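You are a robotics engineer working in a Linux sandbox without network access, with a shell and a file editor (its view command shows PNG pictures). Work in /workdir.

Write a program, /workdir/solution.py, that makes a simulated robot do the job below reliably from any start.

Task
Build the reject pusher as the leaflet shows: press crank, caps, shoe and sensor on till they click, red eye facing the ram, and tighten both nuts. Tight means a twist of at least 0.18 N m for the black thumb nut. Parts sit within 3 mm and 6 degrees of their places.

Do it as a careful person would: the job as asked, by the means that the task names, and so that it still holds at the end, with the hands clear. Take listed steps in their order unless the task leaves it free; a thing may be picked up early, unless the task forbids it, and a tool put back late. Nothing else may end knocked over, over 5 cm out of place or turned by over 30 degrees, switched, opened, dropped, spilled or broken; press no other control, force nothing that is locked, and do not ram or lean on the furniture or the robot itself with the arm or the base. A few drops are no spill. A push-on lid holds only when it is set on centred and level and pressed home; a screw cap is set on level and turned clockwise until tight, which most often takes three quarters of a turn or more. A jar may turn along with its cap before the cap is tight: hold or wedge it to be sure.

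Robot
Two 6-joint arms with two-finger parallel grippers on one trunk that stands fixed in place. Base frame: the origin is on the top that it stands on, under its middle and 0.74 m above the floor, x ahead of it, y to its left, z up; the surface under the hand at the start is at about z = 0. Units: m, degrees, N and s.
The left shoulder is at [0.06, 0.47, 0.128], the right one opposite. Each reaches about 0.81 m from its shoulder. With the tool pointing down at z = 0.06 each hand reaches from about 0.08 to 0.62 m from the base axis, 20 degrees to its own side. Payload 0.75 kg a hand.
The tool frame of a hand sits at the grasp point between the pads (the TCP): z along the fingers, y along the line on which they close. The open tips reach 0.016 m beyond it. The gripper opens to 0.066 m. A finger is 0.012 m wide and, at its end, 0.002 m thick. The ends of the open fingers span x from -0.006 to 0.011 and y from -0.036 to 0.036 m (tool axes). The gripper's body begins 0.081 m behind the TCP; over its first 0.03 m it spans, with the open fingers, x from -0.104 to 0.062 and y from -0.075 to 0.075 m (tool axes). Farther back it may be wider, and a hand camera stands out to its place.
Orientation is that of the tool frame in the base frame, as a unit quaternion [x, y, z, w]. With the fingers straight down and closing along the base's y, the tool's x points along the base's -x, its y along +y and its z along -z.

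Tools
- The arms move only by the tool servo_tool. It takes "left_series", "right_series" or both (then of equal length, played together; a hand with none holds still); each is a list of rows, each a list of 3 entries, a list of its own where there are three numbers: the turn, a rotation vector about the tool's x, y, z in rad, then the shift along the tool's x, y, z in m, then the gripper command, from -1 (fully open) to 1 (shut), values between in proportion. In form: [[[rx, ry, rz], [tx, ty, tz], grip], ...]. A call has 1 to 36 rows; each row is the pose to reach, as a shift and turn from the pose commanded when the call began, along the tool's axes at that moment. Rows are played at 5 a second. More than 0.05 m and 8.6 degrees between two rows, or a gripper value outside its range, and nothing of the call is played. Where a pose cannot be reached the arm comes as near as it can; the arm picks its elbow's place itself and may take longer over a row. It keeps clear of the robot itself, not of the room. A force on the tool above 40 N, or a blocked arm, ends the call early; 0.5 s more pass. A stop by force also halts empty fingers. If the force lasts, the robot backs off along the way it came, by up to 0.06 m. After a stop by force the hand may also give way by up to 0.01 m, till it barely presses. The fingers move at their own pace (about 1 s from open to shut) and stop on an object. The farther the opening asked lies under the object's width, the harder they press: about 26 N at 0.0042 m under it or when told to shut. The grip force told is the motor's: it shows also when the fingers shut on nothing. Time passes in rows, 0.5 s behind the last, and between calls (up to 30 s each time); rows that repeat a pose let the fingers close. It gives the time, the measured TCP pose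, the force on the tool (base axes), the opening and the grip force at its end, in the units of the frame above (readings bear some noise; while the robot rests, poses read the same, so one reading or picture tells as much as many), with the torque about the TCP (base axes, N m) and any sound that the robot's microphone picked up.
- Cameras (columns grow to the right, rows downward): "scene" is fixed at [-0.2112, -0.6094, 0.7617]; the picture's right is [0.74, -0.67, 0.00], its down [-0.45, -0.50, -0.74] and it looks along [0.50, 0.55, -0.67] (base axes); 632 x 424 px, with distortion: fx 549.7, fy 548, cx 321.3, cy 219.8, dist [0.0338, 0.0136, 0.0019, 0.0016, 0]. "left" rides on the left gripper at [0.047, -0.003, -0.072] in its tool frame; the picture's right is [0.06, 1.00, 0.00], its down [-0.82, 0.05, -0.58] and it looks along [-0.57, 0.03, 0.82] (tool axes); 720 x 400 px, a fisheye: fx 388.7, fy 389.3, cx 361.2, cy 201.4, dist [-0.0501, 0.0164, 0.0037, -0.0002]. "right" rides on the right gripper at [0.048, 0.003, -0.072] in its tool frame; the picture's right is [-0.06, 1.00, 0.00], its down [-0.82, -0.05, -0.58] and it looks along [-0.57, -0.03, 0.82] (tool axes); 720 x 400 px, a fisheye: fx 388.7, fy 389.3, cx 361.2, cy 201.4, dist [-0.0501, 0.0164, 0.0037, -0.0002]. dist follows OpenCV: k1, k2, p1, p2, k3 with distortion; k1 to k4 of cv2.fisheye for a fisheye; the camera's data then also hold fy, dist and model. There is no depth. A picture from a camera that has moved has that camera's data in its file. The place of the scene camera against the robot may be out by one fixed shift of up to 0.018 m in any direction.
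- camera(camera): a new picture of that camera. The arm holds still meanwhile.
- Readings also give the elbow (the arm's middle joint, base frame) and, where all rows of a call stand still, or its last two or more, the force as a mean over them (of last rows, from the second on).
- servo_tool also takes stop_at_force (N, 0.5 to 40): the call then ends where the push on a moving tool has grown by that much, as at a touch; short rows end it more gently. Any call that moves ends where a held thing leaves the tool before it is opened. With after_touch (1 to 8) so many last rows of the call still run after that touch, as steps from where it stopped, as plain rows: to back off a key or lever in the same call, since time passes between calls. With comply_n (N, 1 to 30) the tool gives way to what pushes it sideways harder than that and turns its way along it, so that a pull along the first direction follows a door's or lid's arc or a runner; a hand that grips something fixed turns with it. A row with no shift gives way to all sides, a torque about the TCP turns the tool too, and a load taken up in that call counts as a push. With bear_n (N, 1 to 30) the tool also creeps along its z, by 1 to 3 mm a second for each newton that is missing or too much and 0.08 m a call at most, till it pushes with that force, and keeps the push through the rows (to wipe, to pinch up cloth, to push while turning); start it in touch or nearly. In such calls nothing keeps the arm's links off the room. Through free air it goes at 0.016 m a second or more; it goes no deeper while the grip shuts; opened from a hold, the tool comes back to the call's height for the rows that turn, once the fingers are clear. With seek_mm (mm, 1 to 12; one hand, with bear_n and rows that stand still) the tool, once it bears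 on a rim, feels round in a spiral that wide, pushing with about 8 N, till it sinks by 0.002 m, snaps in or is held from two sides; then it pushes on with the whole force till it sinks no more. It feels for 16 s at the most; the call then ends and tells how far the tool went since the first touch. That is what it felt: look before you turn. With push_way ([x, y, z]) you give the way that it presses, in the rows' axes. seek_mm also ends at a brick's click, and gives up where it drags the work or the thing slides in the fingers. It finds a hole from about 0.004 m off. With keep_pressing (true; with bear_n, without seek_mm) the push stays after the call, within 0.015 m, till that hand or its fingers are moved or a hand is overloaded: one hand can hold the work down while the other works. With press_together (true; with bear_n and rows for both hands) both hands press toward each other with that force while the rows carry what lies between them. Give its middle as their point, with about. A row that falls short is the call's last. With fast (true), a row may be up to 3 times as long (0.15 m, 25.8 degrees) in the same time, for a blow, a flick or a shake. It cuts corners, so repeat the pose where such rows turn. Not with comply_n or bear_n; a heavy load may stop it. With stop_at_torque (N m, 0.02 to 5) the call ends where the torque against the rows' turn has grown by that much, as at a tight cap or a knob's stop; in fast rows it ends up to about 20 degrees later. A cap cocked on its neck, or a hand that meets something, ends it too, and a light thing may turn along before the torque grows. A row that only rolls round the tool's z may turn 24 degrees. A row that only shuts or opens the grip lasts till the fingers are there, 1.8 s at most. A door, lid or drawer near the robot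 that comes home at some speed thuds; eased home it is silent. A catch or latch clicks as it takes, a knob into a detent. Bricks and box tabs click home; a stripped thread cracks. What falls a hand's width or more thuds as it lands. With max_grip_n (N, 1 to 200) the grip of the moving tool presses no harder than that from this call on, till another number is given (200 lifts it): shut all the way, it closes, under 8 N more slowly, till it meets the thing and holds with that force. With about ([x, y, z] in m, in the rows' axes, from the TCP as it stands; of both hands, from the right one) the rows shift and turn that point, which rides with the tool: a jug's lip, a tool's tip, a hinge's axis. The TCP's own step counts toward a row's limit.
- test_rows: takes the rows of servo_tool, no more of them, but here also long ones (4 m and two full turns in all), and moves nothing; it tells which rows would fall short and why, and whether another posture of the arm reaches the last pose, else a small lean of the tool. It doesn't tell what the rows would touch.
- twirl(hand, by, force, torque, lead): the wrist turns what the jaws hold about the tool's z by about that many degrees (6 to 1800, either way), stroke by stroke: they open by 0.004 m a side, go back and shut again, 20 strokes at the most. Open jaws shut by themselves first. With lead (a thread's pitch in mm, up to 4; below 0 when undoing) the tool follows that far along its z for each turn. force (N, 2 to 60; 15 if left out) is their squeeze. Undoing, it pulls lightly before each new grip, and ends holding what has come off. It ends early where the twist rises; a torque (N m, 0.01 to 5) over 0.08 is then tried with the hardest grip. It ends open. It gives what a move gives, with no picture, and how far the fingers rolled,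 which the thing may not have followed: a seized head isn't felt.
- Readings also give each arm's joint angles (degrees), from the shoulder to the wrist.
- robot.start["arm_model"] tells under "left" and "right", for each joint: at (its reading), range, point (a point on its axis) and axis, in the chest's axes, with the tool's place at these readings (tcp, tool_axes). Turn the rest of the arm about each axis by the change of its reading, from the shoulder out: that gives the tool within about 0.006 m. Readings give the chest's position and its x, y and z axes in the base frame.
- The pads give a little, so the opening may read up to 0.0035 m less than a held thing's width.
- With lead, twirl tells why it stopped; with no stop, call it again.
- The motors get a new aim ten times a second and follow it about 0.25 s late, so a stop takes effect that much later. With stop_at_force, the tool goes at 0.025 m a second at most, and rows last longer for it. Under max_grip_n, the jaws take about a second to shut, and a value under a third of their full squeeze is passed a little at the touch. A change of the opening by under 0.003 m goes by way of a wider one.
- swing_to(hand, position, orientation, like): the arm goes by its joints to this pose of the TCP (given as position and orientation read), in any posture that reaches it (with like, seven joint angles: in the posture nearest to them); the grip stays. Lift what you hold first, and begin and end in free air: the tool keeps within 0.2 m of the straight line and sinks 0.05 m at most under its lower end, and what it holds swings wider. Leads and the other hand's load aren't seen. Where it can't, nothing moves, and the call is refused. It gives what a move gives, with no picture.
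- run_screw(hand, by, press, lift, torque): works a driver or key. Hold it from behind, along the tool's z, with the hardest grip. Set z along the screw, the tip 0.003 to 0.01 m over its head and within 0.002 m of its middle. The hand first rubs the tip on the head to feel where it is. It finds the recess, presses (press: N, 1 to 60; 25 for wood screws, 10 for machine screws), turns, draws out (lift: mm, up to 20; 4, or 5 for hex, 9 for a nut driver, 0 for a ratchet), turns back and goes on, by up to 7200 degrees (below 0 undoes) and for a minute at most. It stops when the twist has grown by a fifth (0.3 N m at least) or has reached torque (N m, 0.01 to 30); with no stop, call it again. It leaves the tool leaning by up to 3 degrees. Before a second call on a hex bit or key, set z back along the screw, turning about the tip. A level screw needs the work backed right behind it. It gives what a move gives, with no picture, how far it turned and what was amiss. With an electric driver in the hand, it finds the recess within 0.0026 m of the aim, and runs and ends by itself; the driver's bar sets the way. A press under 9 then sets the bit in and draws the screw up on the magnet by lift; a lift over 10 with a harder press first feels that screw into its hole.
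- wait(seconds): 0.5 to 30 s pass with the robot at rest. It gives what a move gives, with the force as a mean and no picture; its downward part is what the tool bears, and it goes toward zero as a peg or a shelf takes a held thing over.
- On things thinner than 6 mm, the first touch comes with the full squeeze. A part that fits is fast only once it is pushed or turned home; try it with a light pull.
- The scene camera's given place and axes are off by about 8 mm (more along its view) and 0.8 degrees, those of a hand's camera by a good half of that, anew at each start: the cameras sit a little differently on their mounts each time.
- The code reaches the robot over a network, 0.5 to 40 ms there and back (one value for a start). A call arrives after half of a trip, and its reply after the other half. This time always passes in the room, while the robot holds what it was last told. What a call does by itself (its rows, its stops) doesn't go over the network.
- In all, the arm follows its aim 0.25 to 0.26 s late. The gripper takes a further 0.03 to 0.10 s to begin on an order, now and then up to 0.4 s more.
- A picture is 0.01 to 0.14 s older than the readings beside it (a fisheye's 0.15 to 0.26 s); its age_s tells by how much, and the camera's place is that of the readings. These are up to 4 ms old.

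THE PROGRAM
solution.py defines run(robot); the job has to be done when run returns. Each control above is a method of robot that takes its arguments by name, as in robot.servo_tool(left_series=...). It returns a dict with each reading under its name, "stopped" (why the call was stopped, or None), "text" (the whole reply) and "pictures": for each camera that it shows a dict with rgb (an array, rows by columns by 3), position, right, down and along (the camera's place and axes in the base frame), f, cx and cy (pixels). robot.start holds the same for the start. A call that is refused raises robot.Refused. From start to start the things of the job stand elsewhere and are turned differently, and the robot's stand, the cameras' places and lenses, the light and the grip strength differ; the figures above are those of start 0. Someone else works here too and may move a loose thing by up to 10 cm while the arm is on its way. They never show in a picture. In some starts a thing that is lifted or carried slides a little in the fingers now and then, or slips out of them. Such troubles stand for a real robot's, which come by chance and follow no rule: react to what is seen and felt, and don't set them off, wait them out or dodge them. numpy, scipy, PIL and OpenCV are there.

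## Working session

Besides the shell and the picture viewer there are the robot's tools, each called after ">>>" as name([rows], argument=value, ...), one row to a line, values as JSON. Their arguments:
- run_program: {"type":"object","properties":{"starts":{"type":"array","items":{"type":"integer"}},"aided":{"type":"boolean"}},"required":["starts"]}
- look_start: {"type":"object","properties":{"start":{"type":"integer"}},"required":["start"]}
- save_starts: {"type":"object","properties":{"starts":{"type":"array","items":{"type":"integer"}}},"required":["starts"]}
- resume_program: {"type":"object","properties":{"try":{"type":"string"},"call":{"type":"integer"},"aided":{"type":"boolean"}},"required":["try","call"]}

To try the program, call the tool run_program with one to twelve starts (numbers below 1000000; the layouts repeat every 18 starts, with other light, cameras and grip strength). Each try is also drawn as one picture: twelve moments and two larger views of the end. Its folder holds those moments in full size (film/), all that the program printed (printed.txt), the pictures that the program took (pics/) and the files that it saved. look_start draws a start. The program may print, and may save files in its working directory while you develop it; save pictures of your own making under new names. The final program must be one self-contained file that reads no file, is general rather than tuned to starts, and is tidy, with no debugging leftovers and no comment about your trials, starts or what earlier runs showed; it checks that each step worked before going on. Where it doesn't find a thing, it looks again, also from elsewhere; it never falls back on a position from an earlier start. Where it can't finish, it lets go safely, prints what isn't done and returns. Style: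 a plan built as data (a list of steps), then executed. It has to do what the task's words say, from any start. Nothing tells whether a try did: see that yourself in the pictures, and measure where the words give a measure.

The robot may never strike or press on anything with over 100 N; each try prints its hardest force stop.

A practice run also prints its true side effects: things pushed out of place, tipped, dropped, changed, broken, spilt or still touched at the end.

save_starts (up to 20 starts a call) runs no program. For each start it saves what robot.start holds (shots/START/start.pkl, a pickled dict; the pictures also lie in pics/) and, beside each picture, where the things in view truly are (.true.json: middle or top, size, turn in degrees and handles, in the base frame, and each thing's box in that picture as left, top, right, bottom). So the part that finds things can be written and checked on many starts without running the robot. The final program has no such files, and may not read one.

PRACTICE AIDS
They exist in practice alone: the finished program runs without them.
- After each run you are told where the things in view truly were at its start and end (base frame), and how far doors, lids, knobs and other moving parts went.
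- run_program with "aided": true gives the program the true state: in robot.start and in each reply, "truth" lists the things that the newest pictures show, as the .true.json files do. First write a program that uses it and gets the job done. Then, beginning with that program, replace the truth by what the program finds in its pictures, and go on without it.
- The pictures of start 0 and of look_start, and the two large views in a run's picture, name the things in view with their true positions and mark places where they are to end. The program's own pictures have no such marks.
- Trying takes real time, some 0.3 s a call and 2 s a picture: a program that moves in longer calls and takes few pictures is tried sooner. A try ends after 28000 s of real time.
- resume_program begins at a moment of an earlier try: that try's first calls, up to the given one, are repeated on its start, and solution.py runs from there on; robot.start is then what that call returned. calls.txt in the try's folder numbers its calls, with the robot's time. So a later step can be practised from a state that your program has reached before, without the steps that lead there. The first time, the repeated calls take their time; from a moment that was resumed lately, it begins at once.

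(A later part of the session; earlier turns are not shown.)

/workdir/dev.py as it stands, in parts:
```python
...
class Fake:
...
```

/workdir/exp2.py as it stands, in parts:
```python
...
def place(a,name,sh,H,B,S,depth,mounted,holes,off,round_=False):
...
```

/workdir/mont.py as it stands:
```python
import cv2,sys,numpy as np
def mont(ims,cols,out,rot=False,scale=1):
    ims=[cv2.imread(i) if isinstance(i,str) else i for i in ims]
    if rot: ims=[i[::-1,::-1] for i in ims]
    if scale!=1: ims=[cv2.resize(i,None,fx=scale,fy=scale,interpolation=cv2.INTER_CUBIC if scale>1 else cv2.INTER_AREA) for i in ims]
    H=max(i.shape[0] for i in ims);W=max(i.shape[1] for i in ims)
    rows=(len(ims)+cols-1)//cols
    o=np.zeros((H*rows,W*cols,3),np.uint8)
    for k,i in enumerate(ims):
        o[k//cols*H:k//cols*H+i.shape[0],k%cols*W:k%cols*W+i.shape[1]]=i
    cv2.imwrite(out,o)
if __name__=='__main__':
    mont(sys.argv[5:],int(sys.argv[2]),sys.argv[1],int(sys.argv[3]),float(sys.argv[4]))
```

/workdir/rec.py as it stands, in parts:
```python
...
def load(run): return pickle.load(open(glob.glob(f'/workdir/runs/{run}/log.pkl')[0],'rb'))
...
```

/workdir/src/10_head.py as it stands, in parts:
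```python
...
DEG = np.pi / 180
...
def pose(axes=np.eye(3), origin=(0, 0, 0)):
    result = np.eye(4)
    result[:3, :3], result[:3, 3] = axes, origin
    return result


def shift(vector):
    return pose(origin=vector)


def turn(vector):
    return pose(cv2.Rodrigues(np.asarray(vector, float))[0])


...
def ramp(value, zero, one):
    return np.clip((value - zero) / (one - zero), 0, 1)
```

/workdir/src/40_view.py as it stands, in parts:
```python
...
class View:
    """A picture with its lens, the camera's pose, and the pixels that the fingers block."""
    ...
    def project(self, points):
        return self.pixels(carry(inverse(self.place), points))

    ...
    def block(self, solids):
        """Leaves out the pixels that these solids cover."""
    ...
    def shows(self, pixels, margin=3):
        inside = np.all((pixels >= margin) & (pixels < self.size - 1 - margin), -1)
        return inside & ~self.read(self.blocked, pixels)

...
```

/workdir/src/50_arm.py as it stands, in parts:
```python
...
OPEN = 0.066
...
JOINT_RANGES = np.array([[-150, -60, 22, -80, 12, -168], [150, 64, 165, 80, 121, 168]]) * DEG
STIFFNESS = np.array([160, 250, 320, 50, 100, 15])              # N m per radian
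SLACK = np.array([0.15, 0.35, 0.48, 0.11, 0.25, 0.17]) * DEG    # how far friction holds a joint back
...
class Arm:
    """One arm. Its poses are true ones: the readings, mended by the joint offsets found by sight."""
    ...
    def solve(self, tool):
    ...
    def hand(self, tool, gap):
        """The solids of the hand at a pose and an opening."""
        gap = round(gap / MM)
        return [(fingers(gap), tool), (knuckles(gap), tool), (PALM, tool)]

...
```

```bash
cd /workdir; cat dev.py devlib.py rec.py exp2.py exp3.py
```

```text
import glob,pickle,time,json,sys
for f in sorted(glob.glob('/workdir/src/[0-9]*.py')): exec(compile(open(f).read(),f,'exec'))
from mont import mont
np.set_printoptions(precision=2,suppress=True,linewidth=200)
def draw(view,items,scale=2,crop=None,gain=1,others=()):
    im=cv2.resize(np.clip(view.rgb*gain,0,255).astype(np.uint8)[:,:,::-1],None,fx=scale,fy=scale,interpolation=cv2.INTER_CUBIC)
    for k,(shape,at) in enumerate(items):
        t=Trace(shape,at,view,list(others)+[i for j,i in enumerate(items) if j!=k])
        for p,o in zip(t.pixels,t.outline):
            q=tuple(int(round(v)) for v in (p+.5)*scale-.5)
            cv2.circle(im,q,1 if scale>=2 else 0,(0,255,255) if o else (255,255,0),-1)
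    if crop is not None:
        x0,y0,x1,y1=[int(c*scale) for c in crop]; im=im[max(0,y0):y1,max(0,x0):x1]
    return im
def six(T): return untwist(T)*np.r_[[1/DEG]*3,[1000]*3]
def refine(build,par,free,views,poses,rounds=4,reach=6,sig=1.5):
    par=dict(par); p0=dict(par)
    for it in range(rounds):
        sh=build(**par); alt=[build(**{**par,k:par[k]+1e-4}) for k in free]
        idx={tuple(p):i for i,p in enumerate(sh.points)}
        D=np.stack([(a.points-sh.points)/1e-4 for a in alt],2)
        H=np.eye(len(free))/sig**2; g=np.array([p0[k]-par[k] for k in free])/sig**2; sc=[]
        for i,v in enumerate(views):
            f=fit(sh,poses[i],[v],leeway(10,30),5); poses[i]=f.at; sc.append(f.score)
            if f.score<0.2: continue
            t=Trace(sh,f.at,v).search(reach); m,w,J=t.compare(f.at,max(1.2,reach*0.7**(it+1)))
            Jp=np.einsum('nk,nkp->np',J[:,3:],D[t.chosen])
            A=J.T*w@J+leeway(10,30);B=J.T*w@Jp;K=np.linalg.solve(A,B)
            H+=Jp.T*w@Jp-B.T@K; g+=Jp.T*w@m-K.T@(J.T*w@m)
        d=np.linalg.solve(H,g)
        for k,x in zip(free,d): par[k]+=x
    print('scores',np.array(sc)); sd=np.sqrt(np.diag(np.linalg.inv(H)))
    print(', '.join(f'{k}={par[k]:.2f}({s:.2f})' for k,s in zip(free,sd)))
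    return par
class Fake:
    def __init__(s,start): s.start=start

# ---- dev helpers
import pickle, time
LOG=open('log.txt','w'); REC=[]
np.set_printoptions(precision=2,suppress=True,linewidth=220)
def say(*a,**k): print(*a,file=LOG,flush=True,**k)
def extra(r): return [l for l in r['text'].split('\n') if not l.startswith(('left_','right_','chest','time_s')) and 'joints allow' not in l]
def six(T): return untwist(T)*np.r_[[1/DEG]*3,[1000]*3]
def save(): pickle.dump(REC,open('log.pkl','wb'))
from dev import *
PIC=pickle.load(open('/workdir/shots/0/start.pkl','rb'))['pictures']['left']
def load(run): return pickle.load(open(glob.glob(f'/workdir/runs/{run}/log.pkl')[0],'rb'))
def view_of(r):
    v=View({**PIC,'rgb':r['rgb']},r['place'],r.get('gains',1.0)); v.blocked=np.unpackbits(r['blocked']).reshape(400,720)>0; return v
def shape_of(n): return globals()[n]
def show(R,idx,cols=3,scale=1,crop=(120,0,600,300),fits=True):
    ims=[]
    for i in idx:
        r=R[i]; im=draw(view_of(r),[(shape_of(n),at) for n,at,s in r['fits']] if fits else [],scale,crop,1.15)[::-1,::-1].copy()
        cv2.putText(im,f"{i} {r['tag']} "+' '.join(f'{s:.2f}' for n,at,s in r['fits']),(2,12),0,.45,(0,0,255),1); ims.append(im)
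    mont(ims,cols,'/workdir/v/a.png')
if __name__=='__main__':
    R=load(sys.argv[1])
    if len(sys.argv)==2: print([(i,r['tag']) for i,r in enumerate(R)])
    else: show(R,eval(sys.argv[2]),*[eval(a) for a in sys.argv[3:]])
DOWN=pose(np.diag([-1.,1,-1]))
def jm(a,T):
    q0,q=a.joints+a.offsets,a.solve(T)
    n=int(1.4*max(norm(a.tool[:3,3]-T[:3,3])/0.04,norm(untwist(inverse(a.tool)@T)[:3])/(8*DEG),abs(q-q0).max()/(12*DEG)))+1
    a.follow([q0+(q-q0)*s for s in eased(n)])
def up(T,z=.135): T=T.copy(); T[2,3]=max(z,T[2,3]); return T
def look(a,tag):
    v=a.look(); REC.append(dict(tag=tag,rgb=v.rgb.astype(np.uint8),place=v.place,blocked=np.packbits(v.blocked),tool=a.tool,fits=[])); return v
def best(name,sh,G,v,span,F,others=(),belief=None):
    c=hunt(sh,G,v,span,others) if span else G
    f=max((fit(sh,g,[v],F,8,others,belief) for g in c),key=lambda f:f.score,default=Fit(G[0])); REC[-1]['fits'].append((name,f.at,f.score)); return f
def about(T,dz=.008,da=3): return [shift(Z*z)@turned(T,Z*x*DEG) for x in (-da,0,da) for z in (-dz,0,dz)]
def handeye(a):
    v=View(a.robot.start['pictures'][a.side],a.mount); sh=fingers(66)
    f=max((fit(sh,g,[v],leeway(.35,4),8,belief=pose()) for g in hunt(sh,[shift(a.mount[:3,2]*d*MM) for d in range(-12,13,3)],v,45)),key=lambda f:f.score)
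    a.mount=inverse(f.at)@a.mount; say(a.side,'mount',six(f.at),f.score)
def calibrate(a,B):
    D=[]
    for yaw,pitch,x,y,z in ((0,20,0,0,.16),(0,5,-.02,.03,.12),(-70,15,0,.03,.14),(-150,20,0,.03,.14),(60,20,-.02,.03,.14)):
        jm(a,shift([B[0,3]+x,B[1,3]+y*a.sign,z])@turn(Z*yaw*a.sign*DEG)@turn(Y*pitch*DEG)@DOWN)
        v=look(a,'cal'); f=best('BASE',BASE,about(B),v,60,leeway(5,20)); D.append((a.joints,B@inverse(f.at)@a.tool)); say('cal',f.score,f.share)
    def res(x):
        return np.r_[np.ravel([six(inverse(a.forward(q+x*DEG))@T)*[3,3,3,1,1,1] for q,T in D]),x/3]
    s=least_squares(res,np.zeros(6)); a.offsets=s.x*DEG; say('offsets',s.x,np.abs(s.fun).max())
def pick(a,name,sh,T,G,width):
    a.set_fingers(min(OPEN,width+.02))
    jm(a,up(T@G)); a.glide(shift(Z*.06)@T@G,.03)
    f=best(name,sh,about(T,.004),look(a,name),40,leeway([1,1,5],10)); say(name,'far',six(inverse(T)@f.at),f.score); T=f.at
    a.settle(shift(Z*(sh.most[2]-G[2,3]+.016+.008))@T@G)
    f=best(name,sh,[T],look(a,name),12,leeway([1,1,2],3),belief=T); say(name,'near',six(inverse(T)@f.at),f.score); T=f.at
    a.settle(shift(Z*(sh.most[2]-G[2,3]+.016+.008))@T@G)
    a.settle(T@G); H=inverse(a.tool)@T
    a.set_fingers(0); say('closed',a.gap,a.reading('gripper_force'),extra(a.reply),'moved',six(inverse(T@inverse(H))@a.tool))
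    a.glide(shift(Z*.03)@a.tool)
    f=best(name,sh,[a.tool@H],look(a,name),12,leeway(3,3),belief=a.tool@H); H2=inverse(a.tool)@f.at; say('in hand',six(H2@G),'vs before',six(inverse(H)@H2),f.score,a.gap)
    a.glide(up(a.tool),.03)
    return H2
def place(a,name,sh,H,B,S,depth,mounted,holes,off,round_=False):
    jm(a,up(B@S@inverse(H)))
    def goal(h):
        T=B@shift([*off,h])@S
        if round_: T=turned(T,Z*wrap(heading((a.tool@H)[:3,0])-heading(T[:3,0])))
        return T@inverse(H)
    for h in (.02,.004,.004):
        a.settle(goal(depth+h),.6*MM,1*MM,carry(H,holes))
        v=look(a,name+' hover')
        f=best(name,sh,[a.tool@H],v,0,leeway(.2,.5)); say(' hand',six(inverse(a.tool@H)@f.at),round(f.score,2),end=''); H=inverse(a.tool)@f.at
        g=best('BASE',BASE,[B],v,12,leeway(.5,3),[(sh,f.at)]+[(m,B@s) for m,s in mounted],B); say(' base',six(inverse(B@S)@g.at@S),round(g.score,2),g.count); B=g.at
    def rel(): return six(inverse(B@S)@a.tool@H)
    n=a.reply['time_s']
    a.settle(goal(depth+.0015),.3*MM,.8*MM,carry(H,holes),12); say(' aligned',rel(),a.reply['time_s']-n)
    a.glide(goal(depth-.004),.0015,False); say(' down',rel(),a.reading('wrist_force'),extra(a.reply))
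    if rel()[5]>depth*1000-2:
        a.push(5); say(' push',rel(),extra(a.reply))
    if rel()[5]>depth*1000-2:
        look(a,name+' stuck')
        a.play([a.command]*3,bear_n=10,seek_mm=3); say(' seek',rel(),extra(a.reply),(a.command-a.joints)/DEG)
    return H,B,rel
def run(robot):
    try: go(robot)
    except Exception:
        import traceback; say(traceback.format_exc()[-600:])
    save()
def go(robot):
    truth=robot.start['truth']
    def T(name,k=0):
        t=sorted([t for t in truth if name in t['name']],key=lambda t:-t['centre'][0])[k]; return shift([*t['centre'][:2],t['foot_top_z'][0]])@turn(Z*t['yaw']*DEG)
    L,R=arms=[Arm(robot,s) for s in ('left','right')]
    B=T('pusher base'); park=lambda a: shift([0.3,0.4*a.sign,0.25])@DOWN
    off=np.array([0,int(robot.start['pictures']['left']['rgb'].sum())%3*.6*MM]); say('off',off*1000)
    for a in arms: handeye(a); a.reset(shift([0.28,0.3*a.sign,0.25])@DOWN)
    for a in (R,L): calibrate(a,B); a.base=B; jm(a,park(a))
    mounted=[]
    for a,name,tn,sh,point,axes,width,S,depth,holes,force in (
        (L,'SENSOR',('sensor',),SENSOR,(0,0,21),(0,180),14,shift([-.0199,.04115,.018]),9.6,[(10,0,0),(-10,0,0)],30),
        (L,'CRANK',('crank',),CRANK,(0,0,6.5),range(0,360,30),60,shift([-.075,0,.037]),11.5,[(0,0,0)],30),
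        (L,'RAM',('green ram',),RAM,(-28,0,10),(0,180),24,shift([.05746,0,.0292]),20.7,[(-55,0,0),(10,0,0)],0),
        (R,'BRIDGE',('bridge',),BRIDGE,(0,0,6.5),(90,270),30,shift([.06245,0,.05]),18,[(0,31,0),(0,-31,0)],0),
        (R,'NUT',('nut',1),NUT,(0,0,9),range(15,360,30),25,shift([.06245,-.03105,.06]),8,[(0,0,0)],0)):
        P=T(*tn); holes=np.array(holes)*MM; depth*=MM
        Gs=[shift(np.array(point)*MM)@turn(Z*x*DEG)@DOWN@shift([-.0035*(name!='NUT'),0,-.012]) for x in axes]
        G=min(Gs,key=lambda G:max(abs(a.solve(P@G)[5]),abs(a.solve(B@S@G)[5])))
        if a is R and L.tool[1,3]<.3: jm(L,park(L))
        H=pick(a,name,sh,P,G,width*MM)
        H,a.base,rel=place(a,name,sh,H,a.base,S,depth,mounted,holes,off,name=='NUT')
        if name=='NUT':
            look(a,'nut on')
            for k in range(6):
                a.note(robot.twirl(hand=a.side,by=720,lead=1,torque=.25)); say(' twirl',rel(),a.gap,a.reply['time_s'],extra(a.reply),a.joints/DEG); look(a,'twirled')
                say([t for t in robot.camera(camera=a.side)['truth'] if 'nut' in t['name']])
            break
        a.glide(shift(-Z*(rel()[5]+1)*MM*(.6 if force else 1))@a.tool,.003,False); say(' further',rel(),a.reading('wrist_force'),extra(a.reply))
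        for F in range(4,force+1,4):
            if 'heard' in a.reply['text'] or a.reading('wrist_force')[2]>26: break
            t=a.push(F); say(' push',F,rel(),a.reading('wrist_force'),extra(a.reply))
            if 'click' in t: break
        a.push(0); say(' relaxed',rel())
        a.set_fingers(min(OPEN,width*MM+.008)); a.glide(shift(Z*.04)@a.tool)
        v=look(a,name+' done'); f=best(name,sh,[a.base@S],v,20,leeway(3,5),[(BASE,a.base)]); mounted.append((sh,S))
        g=best('BASE',BASE,[a.base],v,12,leeway(.5,3),[(m,a.base@s) for m,s in mounted],a.base); say(' seen at',six(inverse(g.at)@f.at),f.score,g.score)
        a.glide(up(a.tool),.03); a.reset(up(a.tool,.15))
def run(robot):
    a=Arm(robot,'right')
    def nut(): 
        t=min((t for t in robot.camera(camera='right')['truth'] if 'nut' in t['name']),key=lambda t:t['centre'][0]); return t['centre'],t['yaw'],t['tilt'],t['foot_top_z']
    def rows(R,**k): a.note(robot.servo_tool(right_series=R,**k))
    def tell(tag): say(tag,'j',a.joints/DEG,'p',a.tool[:3,3]*1000,'F',a.reading('wrist_force'),'T',a.reading('torque'),a.gap,a.reading('gripper_force'),a.reply['time_s'],extra(a.reply),nut() if tag[0]=='f' else '')
    def roll(by,g,step=23,dz=0,**k):
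        n=int(abs(by)/step)+1; rows([[[0,0,by*DEG*i/n],[0,0,dz*i/n],g] for i in list(range(1,n+1))+[n]],**k)
    tell('first')
    rows([[[0,0,0],[0,0,-.003],1]]*2,max_grip_n=10); tell('relax')
    for k in range(9):
        goal=160; roll(goal-a.joints[5]/DEG,1,stop_at_torque=.1); tell('fwd')
        if a.reply['stopped']: break
        rows([[[0,0,0],[0,0,0],-.1]]); roll(-320,-.1); rows([[[0,0,0],[0,0,0],1]]); tell('shut')
    for k in range(2):
        rows([[[0,0,0],[0,0,0],-.1]]); roll(-60,-.1); rows([[[0,0,0],[0,0,0],1]],max_grip_n=200); tell('shut')
        for i in range(14 if k==0 else 12):
            roll(1.5 if k==0 else 6,1); tell('fine')
```

View /workdir/start0/pics/000_scene.png

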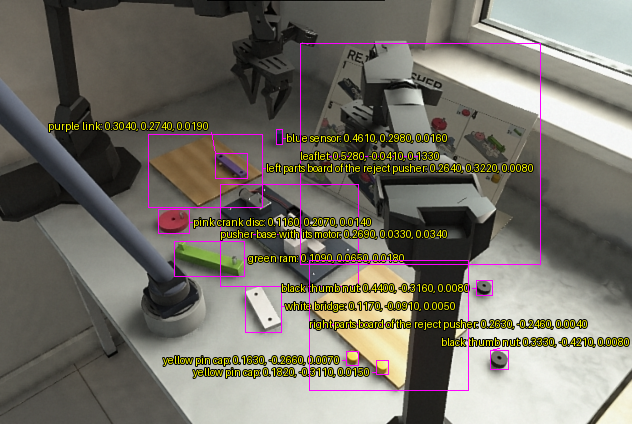

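```bash
cd /workdir; cat mont.py show_truth.py; ls shots/0 shots/0/pics runs runs/010_start2 | head -80; python -c "
import json
for t in json.load(open('shots/0/pics/000_scene.true.json')) if isinstance(json.load(open('shots/0/pics/000_scene.true.json')),list) else json.load(open('shots/0/pics/000_scene.true.json')).items(): print(t)
" | cut -c1-420
```

```text
import cv2,sys,numpy as np
def mont(ims,cols,out,rot=False,scale=1):
    ims=[cv2.imread(i) if isinstance(i,str) else i for i in ims]
    if rot: ims=[i[::-1,::-1] for i in ims]
    if scale!=1: ims=[cv2.resize(i,None,fx=scale,fy=scale,interpolation=cv2.INTER_CUBIC if scale>1 else cv2.INTER_AREA) for i in ims]
    H=max(i.shape[0] for i in ims);W=max(i.shape[1] for i in ims)
    rows=(len(ims)+cols-1)//cols
    o=np.zeros((H*rows,W*cols,3),np.uint8)
    for k,i in enumerate(ims):
        o[k//cols*H:k//cols*H+i.shape[0],k%cols*W:k%cols*W+i.shape[1]]=i
    cv2.imwrite(out,o)
if __name__=='__main__':
    mont(sys.argv[5:],int(sys.argv[2]),sys.argv[1],int(sys.argv[3]),float(sys.argv[4]))
import json,sys,pickle
for s in range(18):
    d={}
    for c in ['scene','left','right']:
        for t in json.load(open(f'shots/{s}/pics/000_{c}.true.json'))['things']:
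            d[(t['name'],tuple(t['centre']))]=t
    print('start',s)
    for k in sorted(d):
        t=d[k]; print('   ',t['name'][:22].ljust(22),t['centre'],t['size'],t['yaw'],t['tilt'],t['foot_top_z'],{k:v for k,v in t.items() if k not in('name','centre','size','yaw','tilt','foot_top_z','box')} or '')
runs:
002_start0
003_start0
003_start1
004_start0
005_start10
006_start1
006_start15
006_start9
007_start0
007_start2
008_start10
008_start11
008_start2
009_start11
009_start2
010_start11
010_start2
011_start2
012_start2

runs/010_start2:
calls.txt
film
film.png
log.pkl
log.txt
pics
printed.txt
solution.py

shots/0:
pics
start.pkl

shots/0/pics:
000_left.json
000_left.png
000_left.true.json
000_right.json
000_right.png
000_right.true.json
000_scene.json
000_scene.png
000_scene.true.json
('time_s', 0.0)
('things', [{'name': 'pusher base with its motor', 'centre': [0.269, 0.033, 0.034], 'size': [0.28, 0.12, 0.068], 'yaw': -88.0, 'tilt': 0, 'foot_top_z': [0.0, 0.068], 'box': [220, 184, 358, 286]}, {'name': 'green ram', 'centre': [0.109, 0.065, 0.018], 'size': [0.134, 0.024, 0.036], 'yaw': 118.0, 'tilt': 0, 'foot_top_z': [0.0, 0.036], 'box': [174, 241, 244, 276]}, {'name': 'purple link', 'centre': [0.304, 0.274, 0.019]
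```

```bash
cd /workdir; cat > truthlib.py <<'E'
import json,numpy as np
SHORT={'pusher base':'base','green ram':'ram','purple link':'link','crank':'crank','sensor':'sensor','bridge':'bridge','thumb nut':'nut','pin cap':'cap','shoe':'shoe','left parts':'boardL','right parts':'boardR','leaflet':'leaflet'}
def short(n):
    for k,v in SHORT.items():
        if k in n: return v
    return n
def things(s):
    d={}
    for c in ['scene','left','right']:
        for t in json.load(open(f'/workdir/shots/{s}/pics/000_{c}.true.json'))['things']:
            d[(short(t['name']),tuple(t['centre']))]=t
    return [(k[0],d[k]) for k in sorted(d)]
E
python -c "
from truthlib import *
for s in range(18):
    print(s,' | '.join(f\"{n} {int(t['centre'][0]*1000)},{int(t['centre'][1]*1000)} z{int(t['foot_top_z'][0]*1000)} y{t['yaw']:.0f}\"+(f\" T{t['tilt']}\" if t['tilt'] else '') if t['yaw'] is not None else f\"{n} {int(t['centre'][0]*1000)},{int(t['centre'][1]*1000)} z{int(t['foot_top_z'][0]*1000)}\"+(f\" T{t['tilt']}\" if t['tilt'] else '') for n,t in things(s)))
print([t for n,t in things(0) if n in('leaflet','boardL','boardR')])
"; cat runs/010_start2/printed.txt | head -40 | cut -c1-300
```

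```text
0 base 269,33 z0 y-88 | boardL 264,322 z0 y-90 | boardR 263,-246 z0 y-90 | bridge 117,-91 z0 y-14 | cap 163,-266 z0 y-100 | cap 182,-311 z8 y-156 | crank 116,207 z0 y-122 | leaflet 528,-41 z0 y-82 | link 304,274 z15 y-90 | nut 333,-421 z0 y-17 | nut 440,-316 z0 y43 | ram 109,65 z0 y118 | sensor 461,298 z0 y47 | shoe 355,-284 z0 y80 T14
1 base 226,-3 z0 y-87 | boardL 243,295 z0 y-98 | boardR 252,-290 z0 y-94 | bridge 352,22 z0 y143 | cap 175,-190 z8 y40 | cap 267,-414 z0 y20 | crank 364,269 z0 y-120 | leaflet 539,-84 z0 y-97 | link 277,243 z15 y-98 | nut 317,-414 z-5 y5 T90 | nut 371,-215 z0 y83 | ram 118,270 z0 y128 T5 | sensor 229,341 z8 y-61 | shoe 188,-367 z8 y134
2 base 255,20 z0 y-87 | boardL 263,314 z0 y-90 | boardR 263,-246 z0 y-90 | bridge 335,-419 z0 y-104 | cap 35,-248 z0 y33 | cap 150,-85 z0 y-80 | crank 283,493 z0 y100 | leaflet 517,13 z0 y-91 | link 303,266 z15 y-90 | nut 232,-409 z0 y28 | nut 357,-93 z0 y80 | ram 389,311 z0 y-82 | sensor 257,249 z8 y56 | shoe 216,-286 z8 y27
3 base 213,-16 z0 y-90 | boardL 202,275 z0 y-98 | boardR 223,-301 z0 y-90 | bridge 413,-346 z0 y-142 | cap 74,-316 z0 y95 | cap 163,-343 z8 y83 | crank 176,333 z8 y-86 | leaflet 479,66 z0 y-78 | link 235,222 z15 y-98 | nut 79,-269 z0 y114 | nut 307,-188 z-7 y156 T48 | ram 85,202 z0 y-169 T5 | sensor 199,204 z8 y-107 | shoe 219,-210 z8 y50
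4 base 232,-21 z0 y-94 | boardL 213,264 z0 y-90 | boardR 207,-288 z0 y-89 | bridge 149,-229 z8 y-152 | cap 24,-216 z0 y120 | cap 286,-459 z0 y-33 | crank 257,434 z0 y-107 | leaflet 474,-86 z0 y-108 | link 253,216 z15 y-90 | nut 106,-1 z0 y-117 | nut 387,-389 z0 y-100 | ram 372,266 z0 y-43 | sensor 196,293 z8 y94 | shoe -6,-149 z0 y-178
5 base 281,29 z0 y-82 | boardL 272,320 z0 y-93 | boardR 263,-246 z0 y-90 | bridge 126,-112 z0 y26 | cap 362,-329 z0 y-167 | cap 401,-145 z-3 y161 T86 | crank 71,308 z0 y-77 | leaflet 522,45 z0 y-90 | link 309,269 z15 y-93 | nut 53,-206 z0 y-74 | nut 468,-236 z0 y-42 | ram 313,432 z0 y64 T6 | sensor 143,145 z0 y1 | shoe 215,-208 z8 y-166
6 base 303,38 z0 y-90 | boardL 263,314 z0 y-90 | boardR 249,-239 z0 y-82 | bridge 294,-205 z8 y-8 | cap 220,-401 z0 y-20 | cap 326,-329 z8 y179 | crank 264,465 z0 y-116 | leaflet 550,38 z0 y-80 | link 303,266 z15 y-90 | nut 170,-11 z0 y53 | nut 259,-340 z8 y-149 | ram 375,401 z0 y-119 T7 | sensor 378,223 z0 y-12 T90 | shoe 393,-236 z0 y144
7 base 212,-11 z0 y-90 | boardL 195,266 z0 y-78 | boardR 208,-288 z0 y-87 | bridge 245,-286 z8 y-98 | cap 284,-386 z8 y-92 | cap 330,-299 z0 y92 | crank 131,280 z8 y93 | leaflet 466,-94 z0 y-93 | link 244,227 z15 y-78 | nut 136,-238 z8 y-38 | nut 321,-146 z0 y-25 | ram 114,194 z0 y6 T6 | sensor 378,285 z0 y-51 | shoe 87,-121 z0 y33
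8 base 263,-16 z0 y-90 | boardL 263,264 z0 y-90 | boardR 263,-296 z0 y-90 | bridge 415,-321 z0 y-36 | cap 179,-256 z8 y156 | cap 277,-316 z8 y-59 | crank 356,390 z-2 y-169 T9 | leaflet 517,-12 z0 y-91 | link 303,216 z15 y-90 | nut 227,-196 z8 y133 | nut 359,-158 z0 y-72 | ram 161,203 z0 y-90 | sensor 210,285 z8 y-166 | shoe 231,-264 z8 y89
9 base 236,34 z0 y34 | boardL 263,314 z0 y-90 | boardR 250,-231 z0 y-96 | bridge 171,-338 z0 y2 T8 | cap 252,-348 z-4 y171 T98 | cap 298,-387 z0 y-128 | crank 436,300 z0 y-84 | leaflet 540,-43 z0 y-79 | link 303,266 z15 y-90 | nut 224,-411 z0 y8 | nut 437,-305 z0 y-49 | ram 133,303 z0 y160 T4 | sensor 179,392 z8 y-113 | shoe 141,-208 z0 y141 T8
10 base 280,31 z0 y-98 | boardL 263,314 z0 y-90 | boardR 263,-246 z0 y-90 | bridge 45,-184 z0 y145 | cap 97,-295 z0 y-41 | cap 360,-188 z0 y162 | crank 436,371 z0 y-28 | leaflet 522,53 z0 y-97 | link 303,266 z15 y-90 | nut 216,-328 z8 y-13 | nut 306,-333 z8 y-58 | ram 229,323 z8 y51 | sensor 83,244 z0 y-62 | shoe 133,-141 z0 y161
11 base 268,22 z0 y-84 | boardL 263,314 z0 y-90 | boardR 263,-246 z0 y-90 | bridge 228,-321 z8 y151 | cap 139,-217 z0 y-173 | cap 289,-419 z0 y46 | crank 453,326 z0 y-122 | leaflet 548,35 z0 y-98 | link 303,266 z15 y-90 | nut 116,-159 z0 y165 | nut 253,-227 z8 y-176 | ram 90,216 z0 y-117 | sensor 211,431 z0 y84 | shoe 53,-184 z0 y-13
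12 base 224,31 z0 y28 | boardL 263,314 z0 y-90 | boardR 263,-246 z0 y-90 | bridge 170,-375 z0 y-88 | cap 174,-119 z0 y68 | cap 192,-316 z8 y-55 | crank 172,311 z-1 y83 T14 | leaflet 547,104 z0 y-105 | link 303,266 z15 y-90 | nut 134,-285 z0 y79 | nut 242,-236 z8 y-63 | ram 326,489 z0 y5 | sensor 393,367 z0 y88 | shoe 345,-181 z8 y172
13 base 277,17 z0 y-90 | boardL 245,325 z0 y-88 | boardR 263,-246 z0 y-90 | bridge 75,-191 z0 y-141 | cap 304,-387 z0 y-140 | cap 423,-257 z0 y-6 | crank 521,377 z0 y-135 | leaflet 514,18 z0 y-100 | link 287,278 z15 y-88 | nut 163,-283 z0 y-90 | nut 245,-403 z0 y11 | ram 132,280 z0 y-35 T5 | shoe 105,-73 z0 y-124
14 base 285,-19 z0 y-78 | boardL 263,264 z0 y-90 | boardR 263,-296 z0 y-90 | bridge 180,-232 z8 y59 | cap 194,-313 z8 y-27 | cap 435,-330 z0 y29 | crank 137,186 z0 y-110 | leaflet 529,33 z0 y-77 | link 303,216 z15 y-90 | nut 76,-146 z0 y-170 | nut 323,-327 z8 y166 | ram 51,264 z0 y-83 | sensor 290,381 z0 y-106 | shoe 268,-470 z0 y-125
15 base 263,-16 z0 y-90 | boardL 263,272 z0 y-90 | boardR 257,-305 z0 y-93 | bridge 310,-213 z8 y71 | cap 166,-235 z-2 y-86 T33 | cap 404,-366 z0 y-131 | crank 24,192 z0 y-140 | leaflet 524,-86 z0 y-98 | link 304,225 z15 y-90 | nut 58,-263 z0 y46 | nut 302,-467 z0 y98 | ram 164,140 z0 y-2 T77 | sensor 70,264 z0 y3 | shoe 231,-443 z0 y122
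16 base 149,-14 z0 y79 | boardL 263,264 z0 y-90 | boardR 263,-296 z0 y-90 | bridge 173,-227 z0 y180 T26 | cap 368,-272 z0 y152 | cap 376,-161 z0 y-66 | crank 111,333 z0 y95 | leaflet 507,-70 z0 y-90 | link 303,216 z15 y-90 | nut 244,-459 z0 y82 | nut 372,21 z0 y-118 | ram 34,199 z0 y18 | sensor 219,439 z0 y154 | shoe 356,-365 z0 y-78 T13
17 base 272,42 z0 y-90 | boardL 263,314 z0 y-90 | boardR 263,-246 z0 y-90 | bridge 381,-178 z0 y-179 | cap 288,-245 z8 y150 | cap 380,-58 z0 y162 | crank 253,489 z0 y-177 | leaflet 539,93 z0 y-90 | link 303,266 z15 y-90 | nut 95,-320 z0 y46 | nut 248,-405 z0 y-168 | ram 26,301 z0 y53 | sensor 186,115 z0 y-6 | shoe 114,-52 z0 y171
[{'name': 'left parts board of the reject pusher', 'centre': [0.264, 0.322, 0.008], 'size': [0.21, 0.17, 0.015], 'yaw': -90.0, 'tilt': 0, 'foot_top_z': [0.0, 0.015], 'box': [646, -111, 783, 115]}, {'name': 'right parts board of the reject pusher', 'centre': [0.263, -0.246, 0.004], 'size': [0.21, 0.17, 0.008], 'yaw': -90.0, 'tilt': 0, 'foot_top_z': [0.0, 0.008], 'box': [50, -152, 373, 106]}, {'name': 'leaflet', 'centre': [0.528, -0.041, 0.133], 'size': [0.42, 0.193, 0.265], 'yaw': -82.0, 'tilt': 0, 'foot_top_z': [0.0, 0.265], 'box': [217, 121, 731, 534]}]
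```

```bash
cd /workdir; ls runs/006_start15/pics | head -80 | tr '\n' ' '; python mont.py v/a.png 3 1 0.75 $(ls runs/006_start15/pics/*left.png | head -6) $(ls runs/006_start15/pics/*right.png | head -6)
```

```text
000_left.json 000_left.png 000_right.json 000_right.png 000_scene.json 000_scene.png 007_left.json 007_left.png 009_left.json 009_left.png 012_left.json 012_left.png 014_left.json 014_left.png 017_left.json 017_left.png 019_left.json 019_left.png 021_left.json 021_left.png 025_left.json 025_left.png 029_right.json 029_right.png 031_right.json 031_right.png 034_right.json 034_right.png 036_right.json 036_right.png 039_right.json 039_right.png 041_right.json 041_right.png 043_right.json 043_right.png 047_right.json 047_right.png 052_left.json 052_left.png 055_left.json 055_left.png 057_left.json 057_left.png 061_left.json 061_left.png 064_left.json 064_left.png 072_right.json 072_right.png 074_right.json 074_right.png 077_right.json 077_right.png 081_right.json 081_right.png 086_right.json 086_right.png 
```

View /workdir/v/a.png

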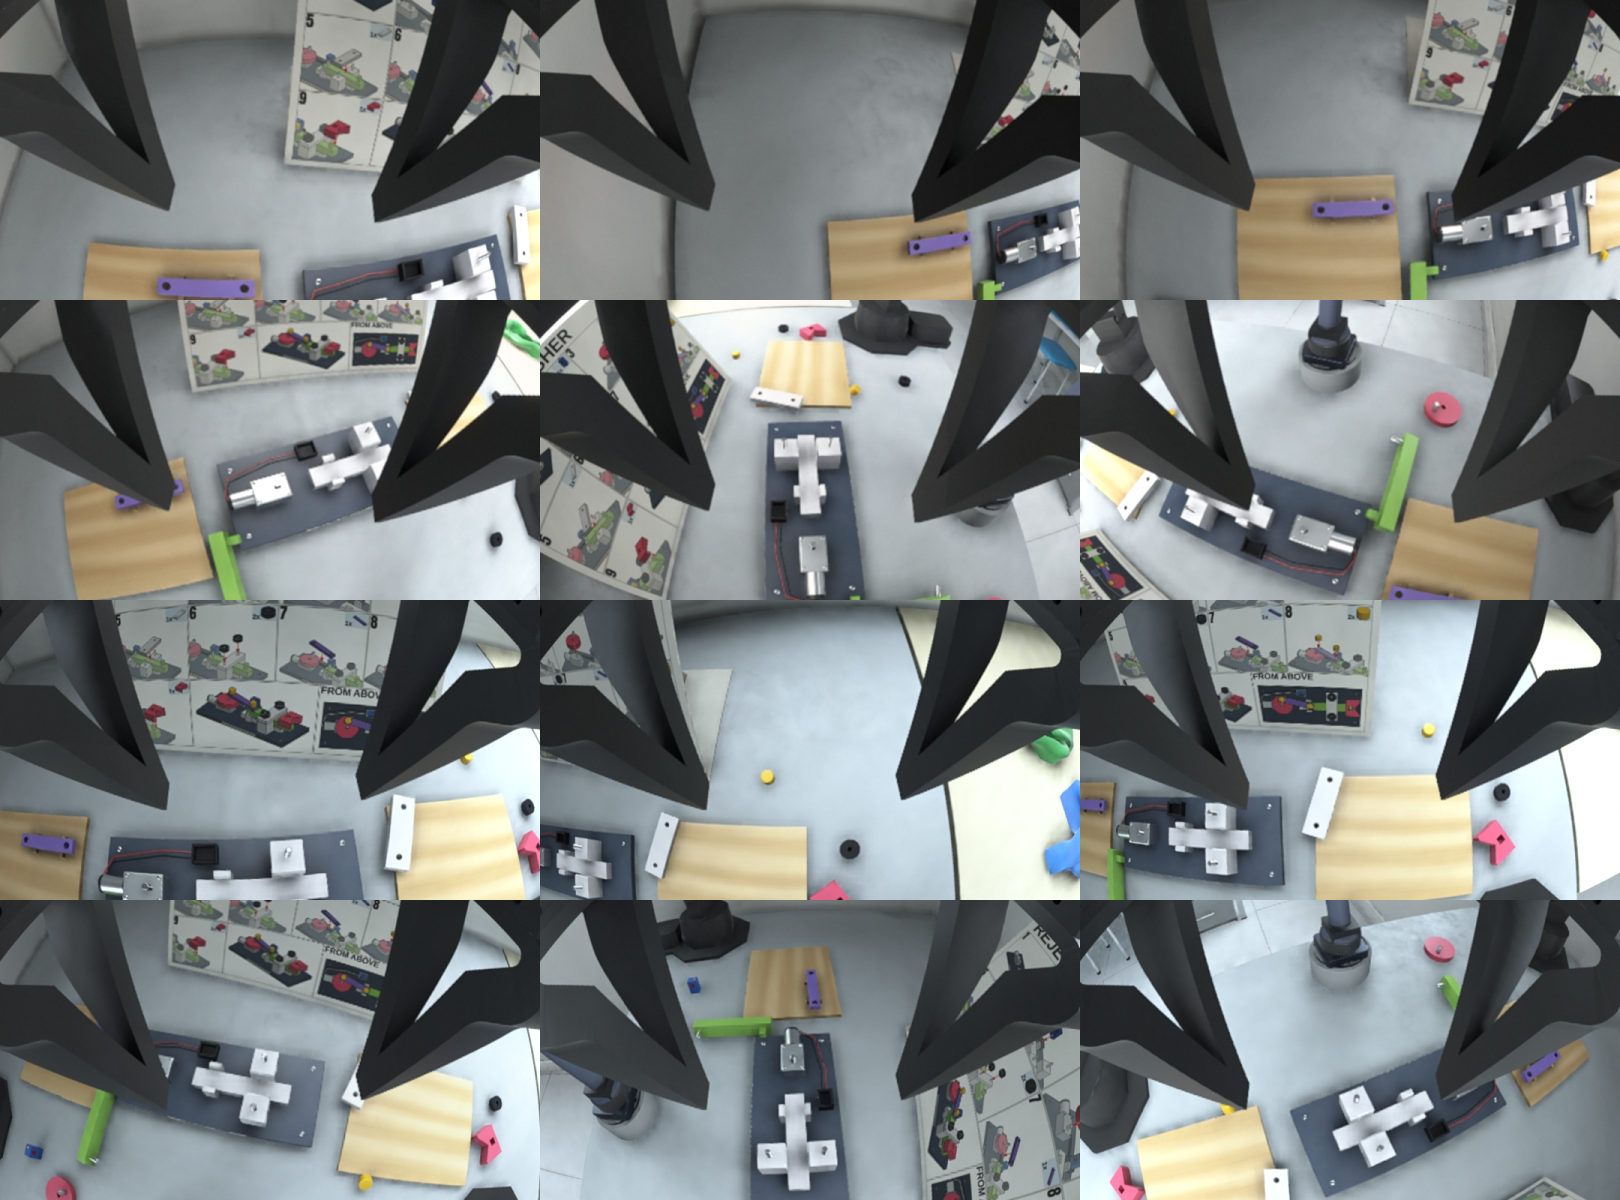

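>>> save_starts(starts=[18,19,20,21,22,23,24,25,26,27,28,29,30,31,32,33,34,35])

```text
shots/18: start.pkl, pics/000_scene.true.json, pics/000_right.true.json, pics/000_left.true.json
shots/19: start.pkl, pics/000_scene.true.json, pics/000_right.true.json, pics/000_left.true.json
shots/20: start.pkl, pics/000_scene.true.json, pics/000_right.true.json, pics/000_left.true.json
shots/21: start.pkl, pics/000_scene.true.json, pics/000_right.true.json, pics/000_left.true.json
shots/22: start.pkl, pics/000_scene.true.json, pics/000_right.true.json, pics/000_left.true.json
shots/23: start.pkl, pics/000_scene.true.json, pics/000_right.true.json, pics/000_left.true.json
shots/24: start.pkl, pics/000_scene.true.json, pics/000_right.true.json, pics/000_left.true.json
shots/25: start.pkl, pics/000_scene.true.json, pics/000_right.true.json, pics/000_left.true.json
shots/26: start.pkl, pics/000_scene.true.json, pics/000_right.true.json, pics/000_left.true.json
shots/27: start.pkl, pics/000_scene.true.json, pics/000_right.true.json, pics/000_left.true.json
shots/28: start.pkl, pics/000_scene.true.json, pics/000_right.true.json, pics/000_left.true.json
shots/29: start.pkl, pics/000_scene.true.json, pics/000_right.true.json, pics/000_left.true.json
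shots/30: start.pkl, pics/000_scene.true.json, pics/000_right.true.json, pics/000_left.true.json
shots/31: start.pkl, pics/000_scene.true.json, pics/000_right.true.json, pics/000_left.true.json
shots/32: start.pkl, pics/000_scene.true.json, pics/000_right.true.json, pics/000_left.true.json
shots/33: start.pkl, pics/000_scene.true.json, pics/000_right.true.json, pics/000_left.true.json
shots/34: start.pkl, pics/000_scene.true.json, pics/000_right.true.json, pics/000_left.true.json
shots/35: start.pkl, pics/000_scene.true.json, pics/000_right.true.json, pics/000_left.true.json
```

```bash
cd /workdir; python mont.py v/a.png 6 0 0.42 $(for s in $(seq 0 35); do echo shots/$s/pics/000_scene.png; done)
```

```text
(no output)
```

View /workdir/v/a.png

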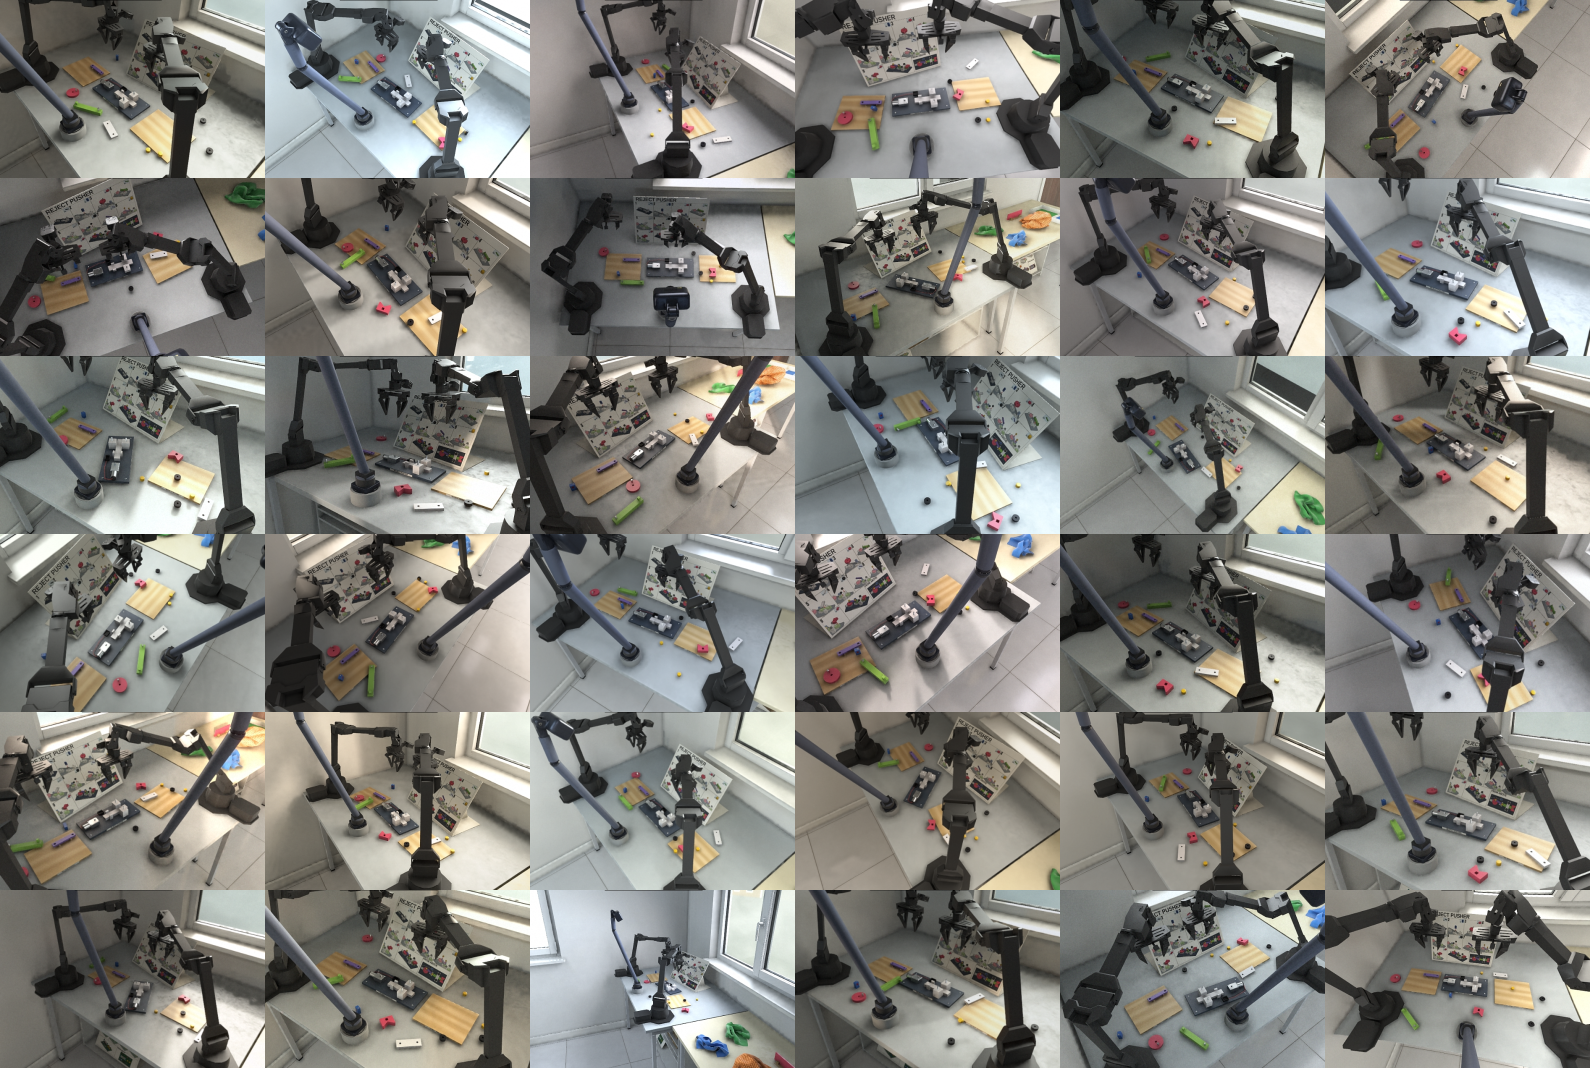

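```bash
cd /workdir; python -c "
from truthlib import *
import pickle
for s in range(18):
    A,B=things(s),things(s+18); out=[]
    for n,t in B:
        c=[(np.linalg.norm(np.subtract(t['centre'],u['centre'])),u) for m,u in A if m==n]
        if not c: out.append(f'{n} new {t[\"centre\"]} T{t[\"tilt\"]}'); continue
        d,u=min(c,key=lambda x:x[0])
        if d>.003 or abs(u['tilt']-t['tilt'])>2: out.append(f'{n} {d:.3f} T{u[\"tilt\"]}->{t[\"tilt\"]}')
    st=pickle.load(open(f'shots/{s+18}/start.pkl','rb'))
    print(s,out,st['left_position'],st['right_position'])
"
```

```text
0 [] [0.3192, 0.1546, 0.2205] [0.3203, -0.1517, 0.2197]
1 [] [0.3509, 0.2277, 0.2214] [0.3405, -0.0978, 0.2203]
2 [] [0.3125, 0.2782, 0.3249] [0.353, -0.0301, 0.2178]
3 [] [0.3702, 0.1959, 0.2205] [0.3452, -0.0802, 0.2193]
4 [] [0.3277, 0.2611, 0.2833] [0.3475, -0.0679, 0.2186]
5 [] [0.3688, 0.2502, 0.2203] [0.3493, -0.0597, 0.219]
6 [] [0.3642, 0.3009, 0.2447] [0.29, -0.0067, 0.2184]
7 [] [0.3191, 0.1544, 0.2205] [0.3408, -0.0958, 0.2484]
8 [] [0.3185, 0.2719, 0.3043] [0.3403, -0.0977, 0.2199]
9 [] [0.3078, 0.1765, 0.2924] [0.336, -0.1123, 0.2437]
10 [] [0.3603, 0.2129, 0.2202] [0.352, -0.0401, 0.2184]
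11 [] [0.2905, 0.3014, 0.343] [0.3527, -0.0298, 0.2184]
12 [] [0.3401, 0.2442, 0.2552] [0.2864, -0.0477, 0.2671]
13 ['sensor new [0.084, 0.058, 0.016] T0'] [0.3726, 0.1898, 0.2199] [0.3384, -0.1046, 0.2194]
14 [] [0.3311, 0.1259, 0.2195] [0.3368, -0.1104, 0.2197]
15 [] [0.373, 0.1899, 0.2202] [0.3447, -0.0823, 0.2183]
16 [] [0.2874, 0.208, 0.2803] [0.3496, -0.0589, 0.22]
17 [] [0.3487, 0.2321, 0.2211] [0.287, -0.0428, 0.2696]
```

```bash
cd /workdir; sed -i 's/^STIFFNESS/STIFFNESS/' src/50_arm.py; cat > t.py <<'E'
from dev import *
st=pickle.load(open('shots/0/start.pkl','rb')); a=Arm(Fake(st),'left')
DOWN=pose(np.diag([-1.,1,-1]))
v=View(st['pictures']['left'],a.mount); v.block(a.hand(pose(),OPEN)[:2]); v.blocked=cv2.dilate(v.blocked.astype(np.uint8),np.ones((25,25)))>0
gx,gy=np.meshgrid(np.arange(-.06,.57,.02),np.arange(-.1,.57,.02),indexing='ij')
P=np.dstack([gx,gy,gx*0+.01]); W=(np.hypot(gx-.06,gy-.47)>.12)&(np.hypot(gx,gy)>.08)&((gx<.42)|(gy>.12))&((gx>.04)|(gy>.05))
W=W*np.where(gy<0,.5,1)
C=[]
for x,y,yaw,p in product((.2,.27,.34),(.1,.2,.3,.4),range(-180,180,30),(5,20)):
    T=shift([x,y,.26])@turn(Z*yaw*DEG)@turn(Y*p*DEG)@DOWN; q=a.solve(T)
    if (q<JOINT_RANGES[0]+.1).any() or (q>JOINT_RANGES[1]-.1).any() or q[1]<-35*DEG: continue
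    v.place=T@a.mount; d=P-v.place[:3,3]; r=norm(d,axis=2)
    C.append(((x,y,yaw,p),q,v.shows(v.project(P),14)*ramp(r,.62,.42)))
print(len(C)); Q=np.array([c[2] for c in C])
def obj(s): return ((np.minimum(s,1)*2+np.minimum(s,2)+.4*np.minimum(s,3))*W).sum((-1,-2))/W.sum()/5.2
rng=np.random.default_rng(0)
for n in (7,8,9):
    best=None
    for rep in range(8):
        S=list(rng.choice(len(C),n))
        for it in range(5):
            for k in range(n):
                S[k]=obj(Q[S].sum(0)-Q[S[k]]+Q).argmax()
        o=obj(Q[S].sum(0))
        if best is None or o>best[0]: best=(o,list(S))
    print(n,best[0],sorted([(C[i][0],int(C[i][1][5]/DEG)) for i in best[1]],key=lambda c:c[1]))
    if n==8:
        s=Q[best[1]].sum(0)
        for r,w in zip(s[::-2],W[::-2]): print(''.join(str(int(c+.3)) if k else ' ' for c,k in zip(r[::-1],w[::-1])))
E
python t.py
```

```text
229
7 0.9381793658222803 [((0.27, 0.4, 90, 20), -92), ((0.34, 0.4, 60, 20), -64), ((0.27, 0.3, -60, 5), 19), ((0.2, 0.2, -90, 20), 24), ((0.27, 0.4, -60, 5), 39), ((0.2, 0.2, -120, 20), 50), ((0.2, 0.2, -180, 20), 104)]
8 0.9611568337289284 [((0.2, 0.3, 60, 5), -106), ((0.27, 0.3, 60, 5), -95), ((0.34, 0.3, 30, 20), -54), ((0.27, 0.3, -60, 5), 19), ((0.2, 0.2, -90, 5), 26), ((0.27, 0.3, -90, 5), 48), ((0.2, 0.2, -180, 20), 104), ((0.2, 0.2, 150, 5), 145)]
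11112112232222211222222           
22232232223222323223333           
22333333223222344344332           
22233443332322244444433           
1223345443343246544345333222222111
2222334454334445665543333311112111
3333333344555455655442222333333322
2333444445567765554444444443333322
1233344455556765454433333333322222
2233333343333354455444332222222222
11      33224334344434443333111111
          333333344444332232222222
           23333344442222112222221
           33333334433222       11
          233333344433221         
11      22222223443432211         
9 0.9766707148001228 [((0.27, 0.3, 120, 5), -157), ((0.2, 0.3, 60, 5), -106), ((0.34, 0.3, 60, 20), -81), ((0.34, 0.4, 60, 20), -64), ((0.27, 0.2, -60, 5), 7), ((0.2, 0.2, -90, 5), 26), ((0.27, 0.3, -90, 5), 48), ((0.2, 0.2, -120, 5), 55), ((0.2, 0.2, -180, 20), 104)]
```

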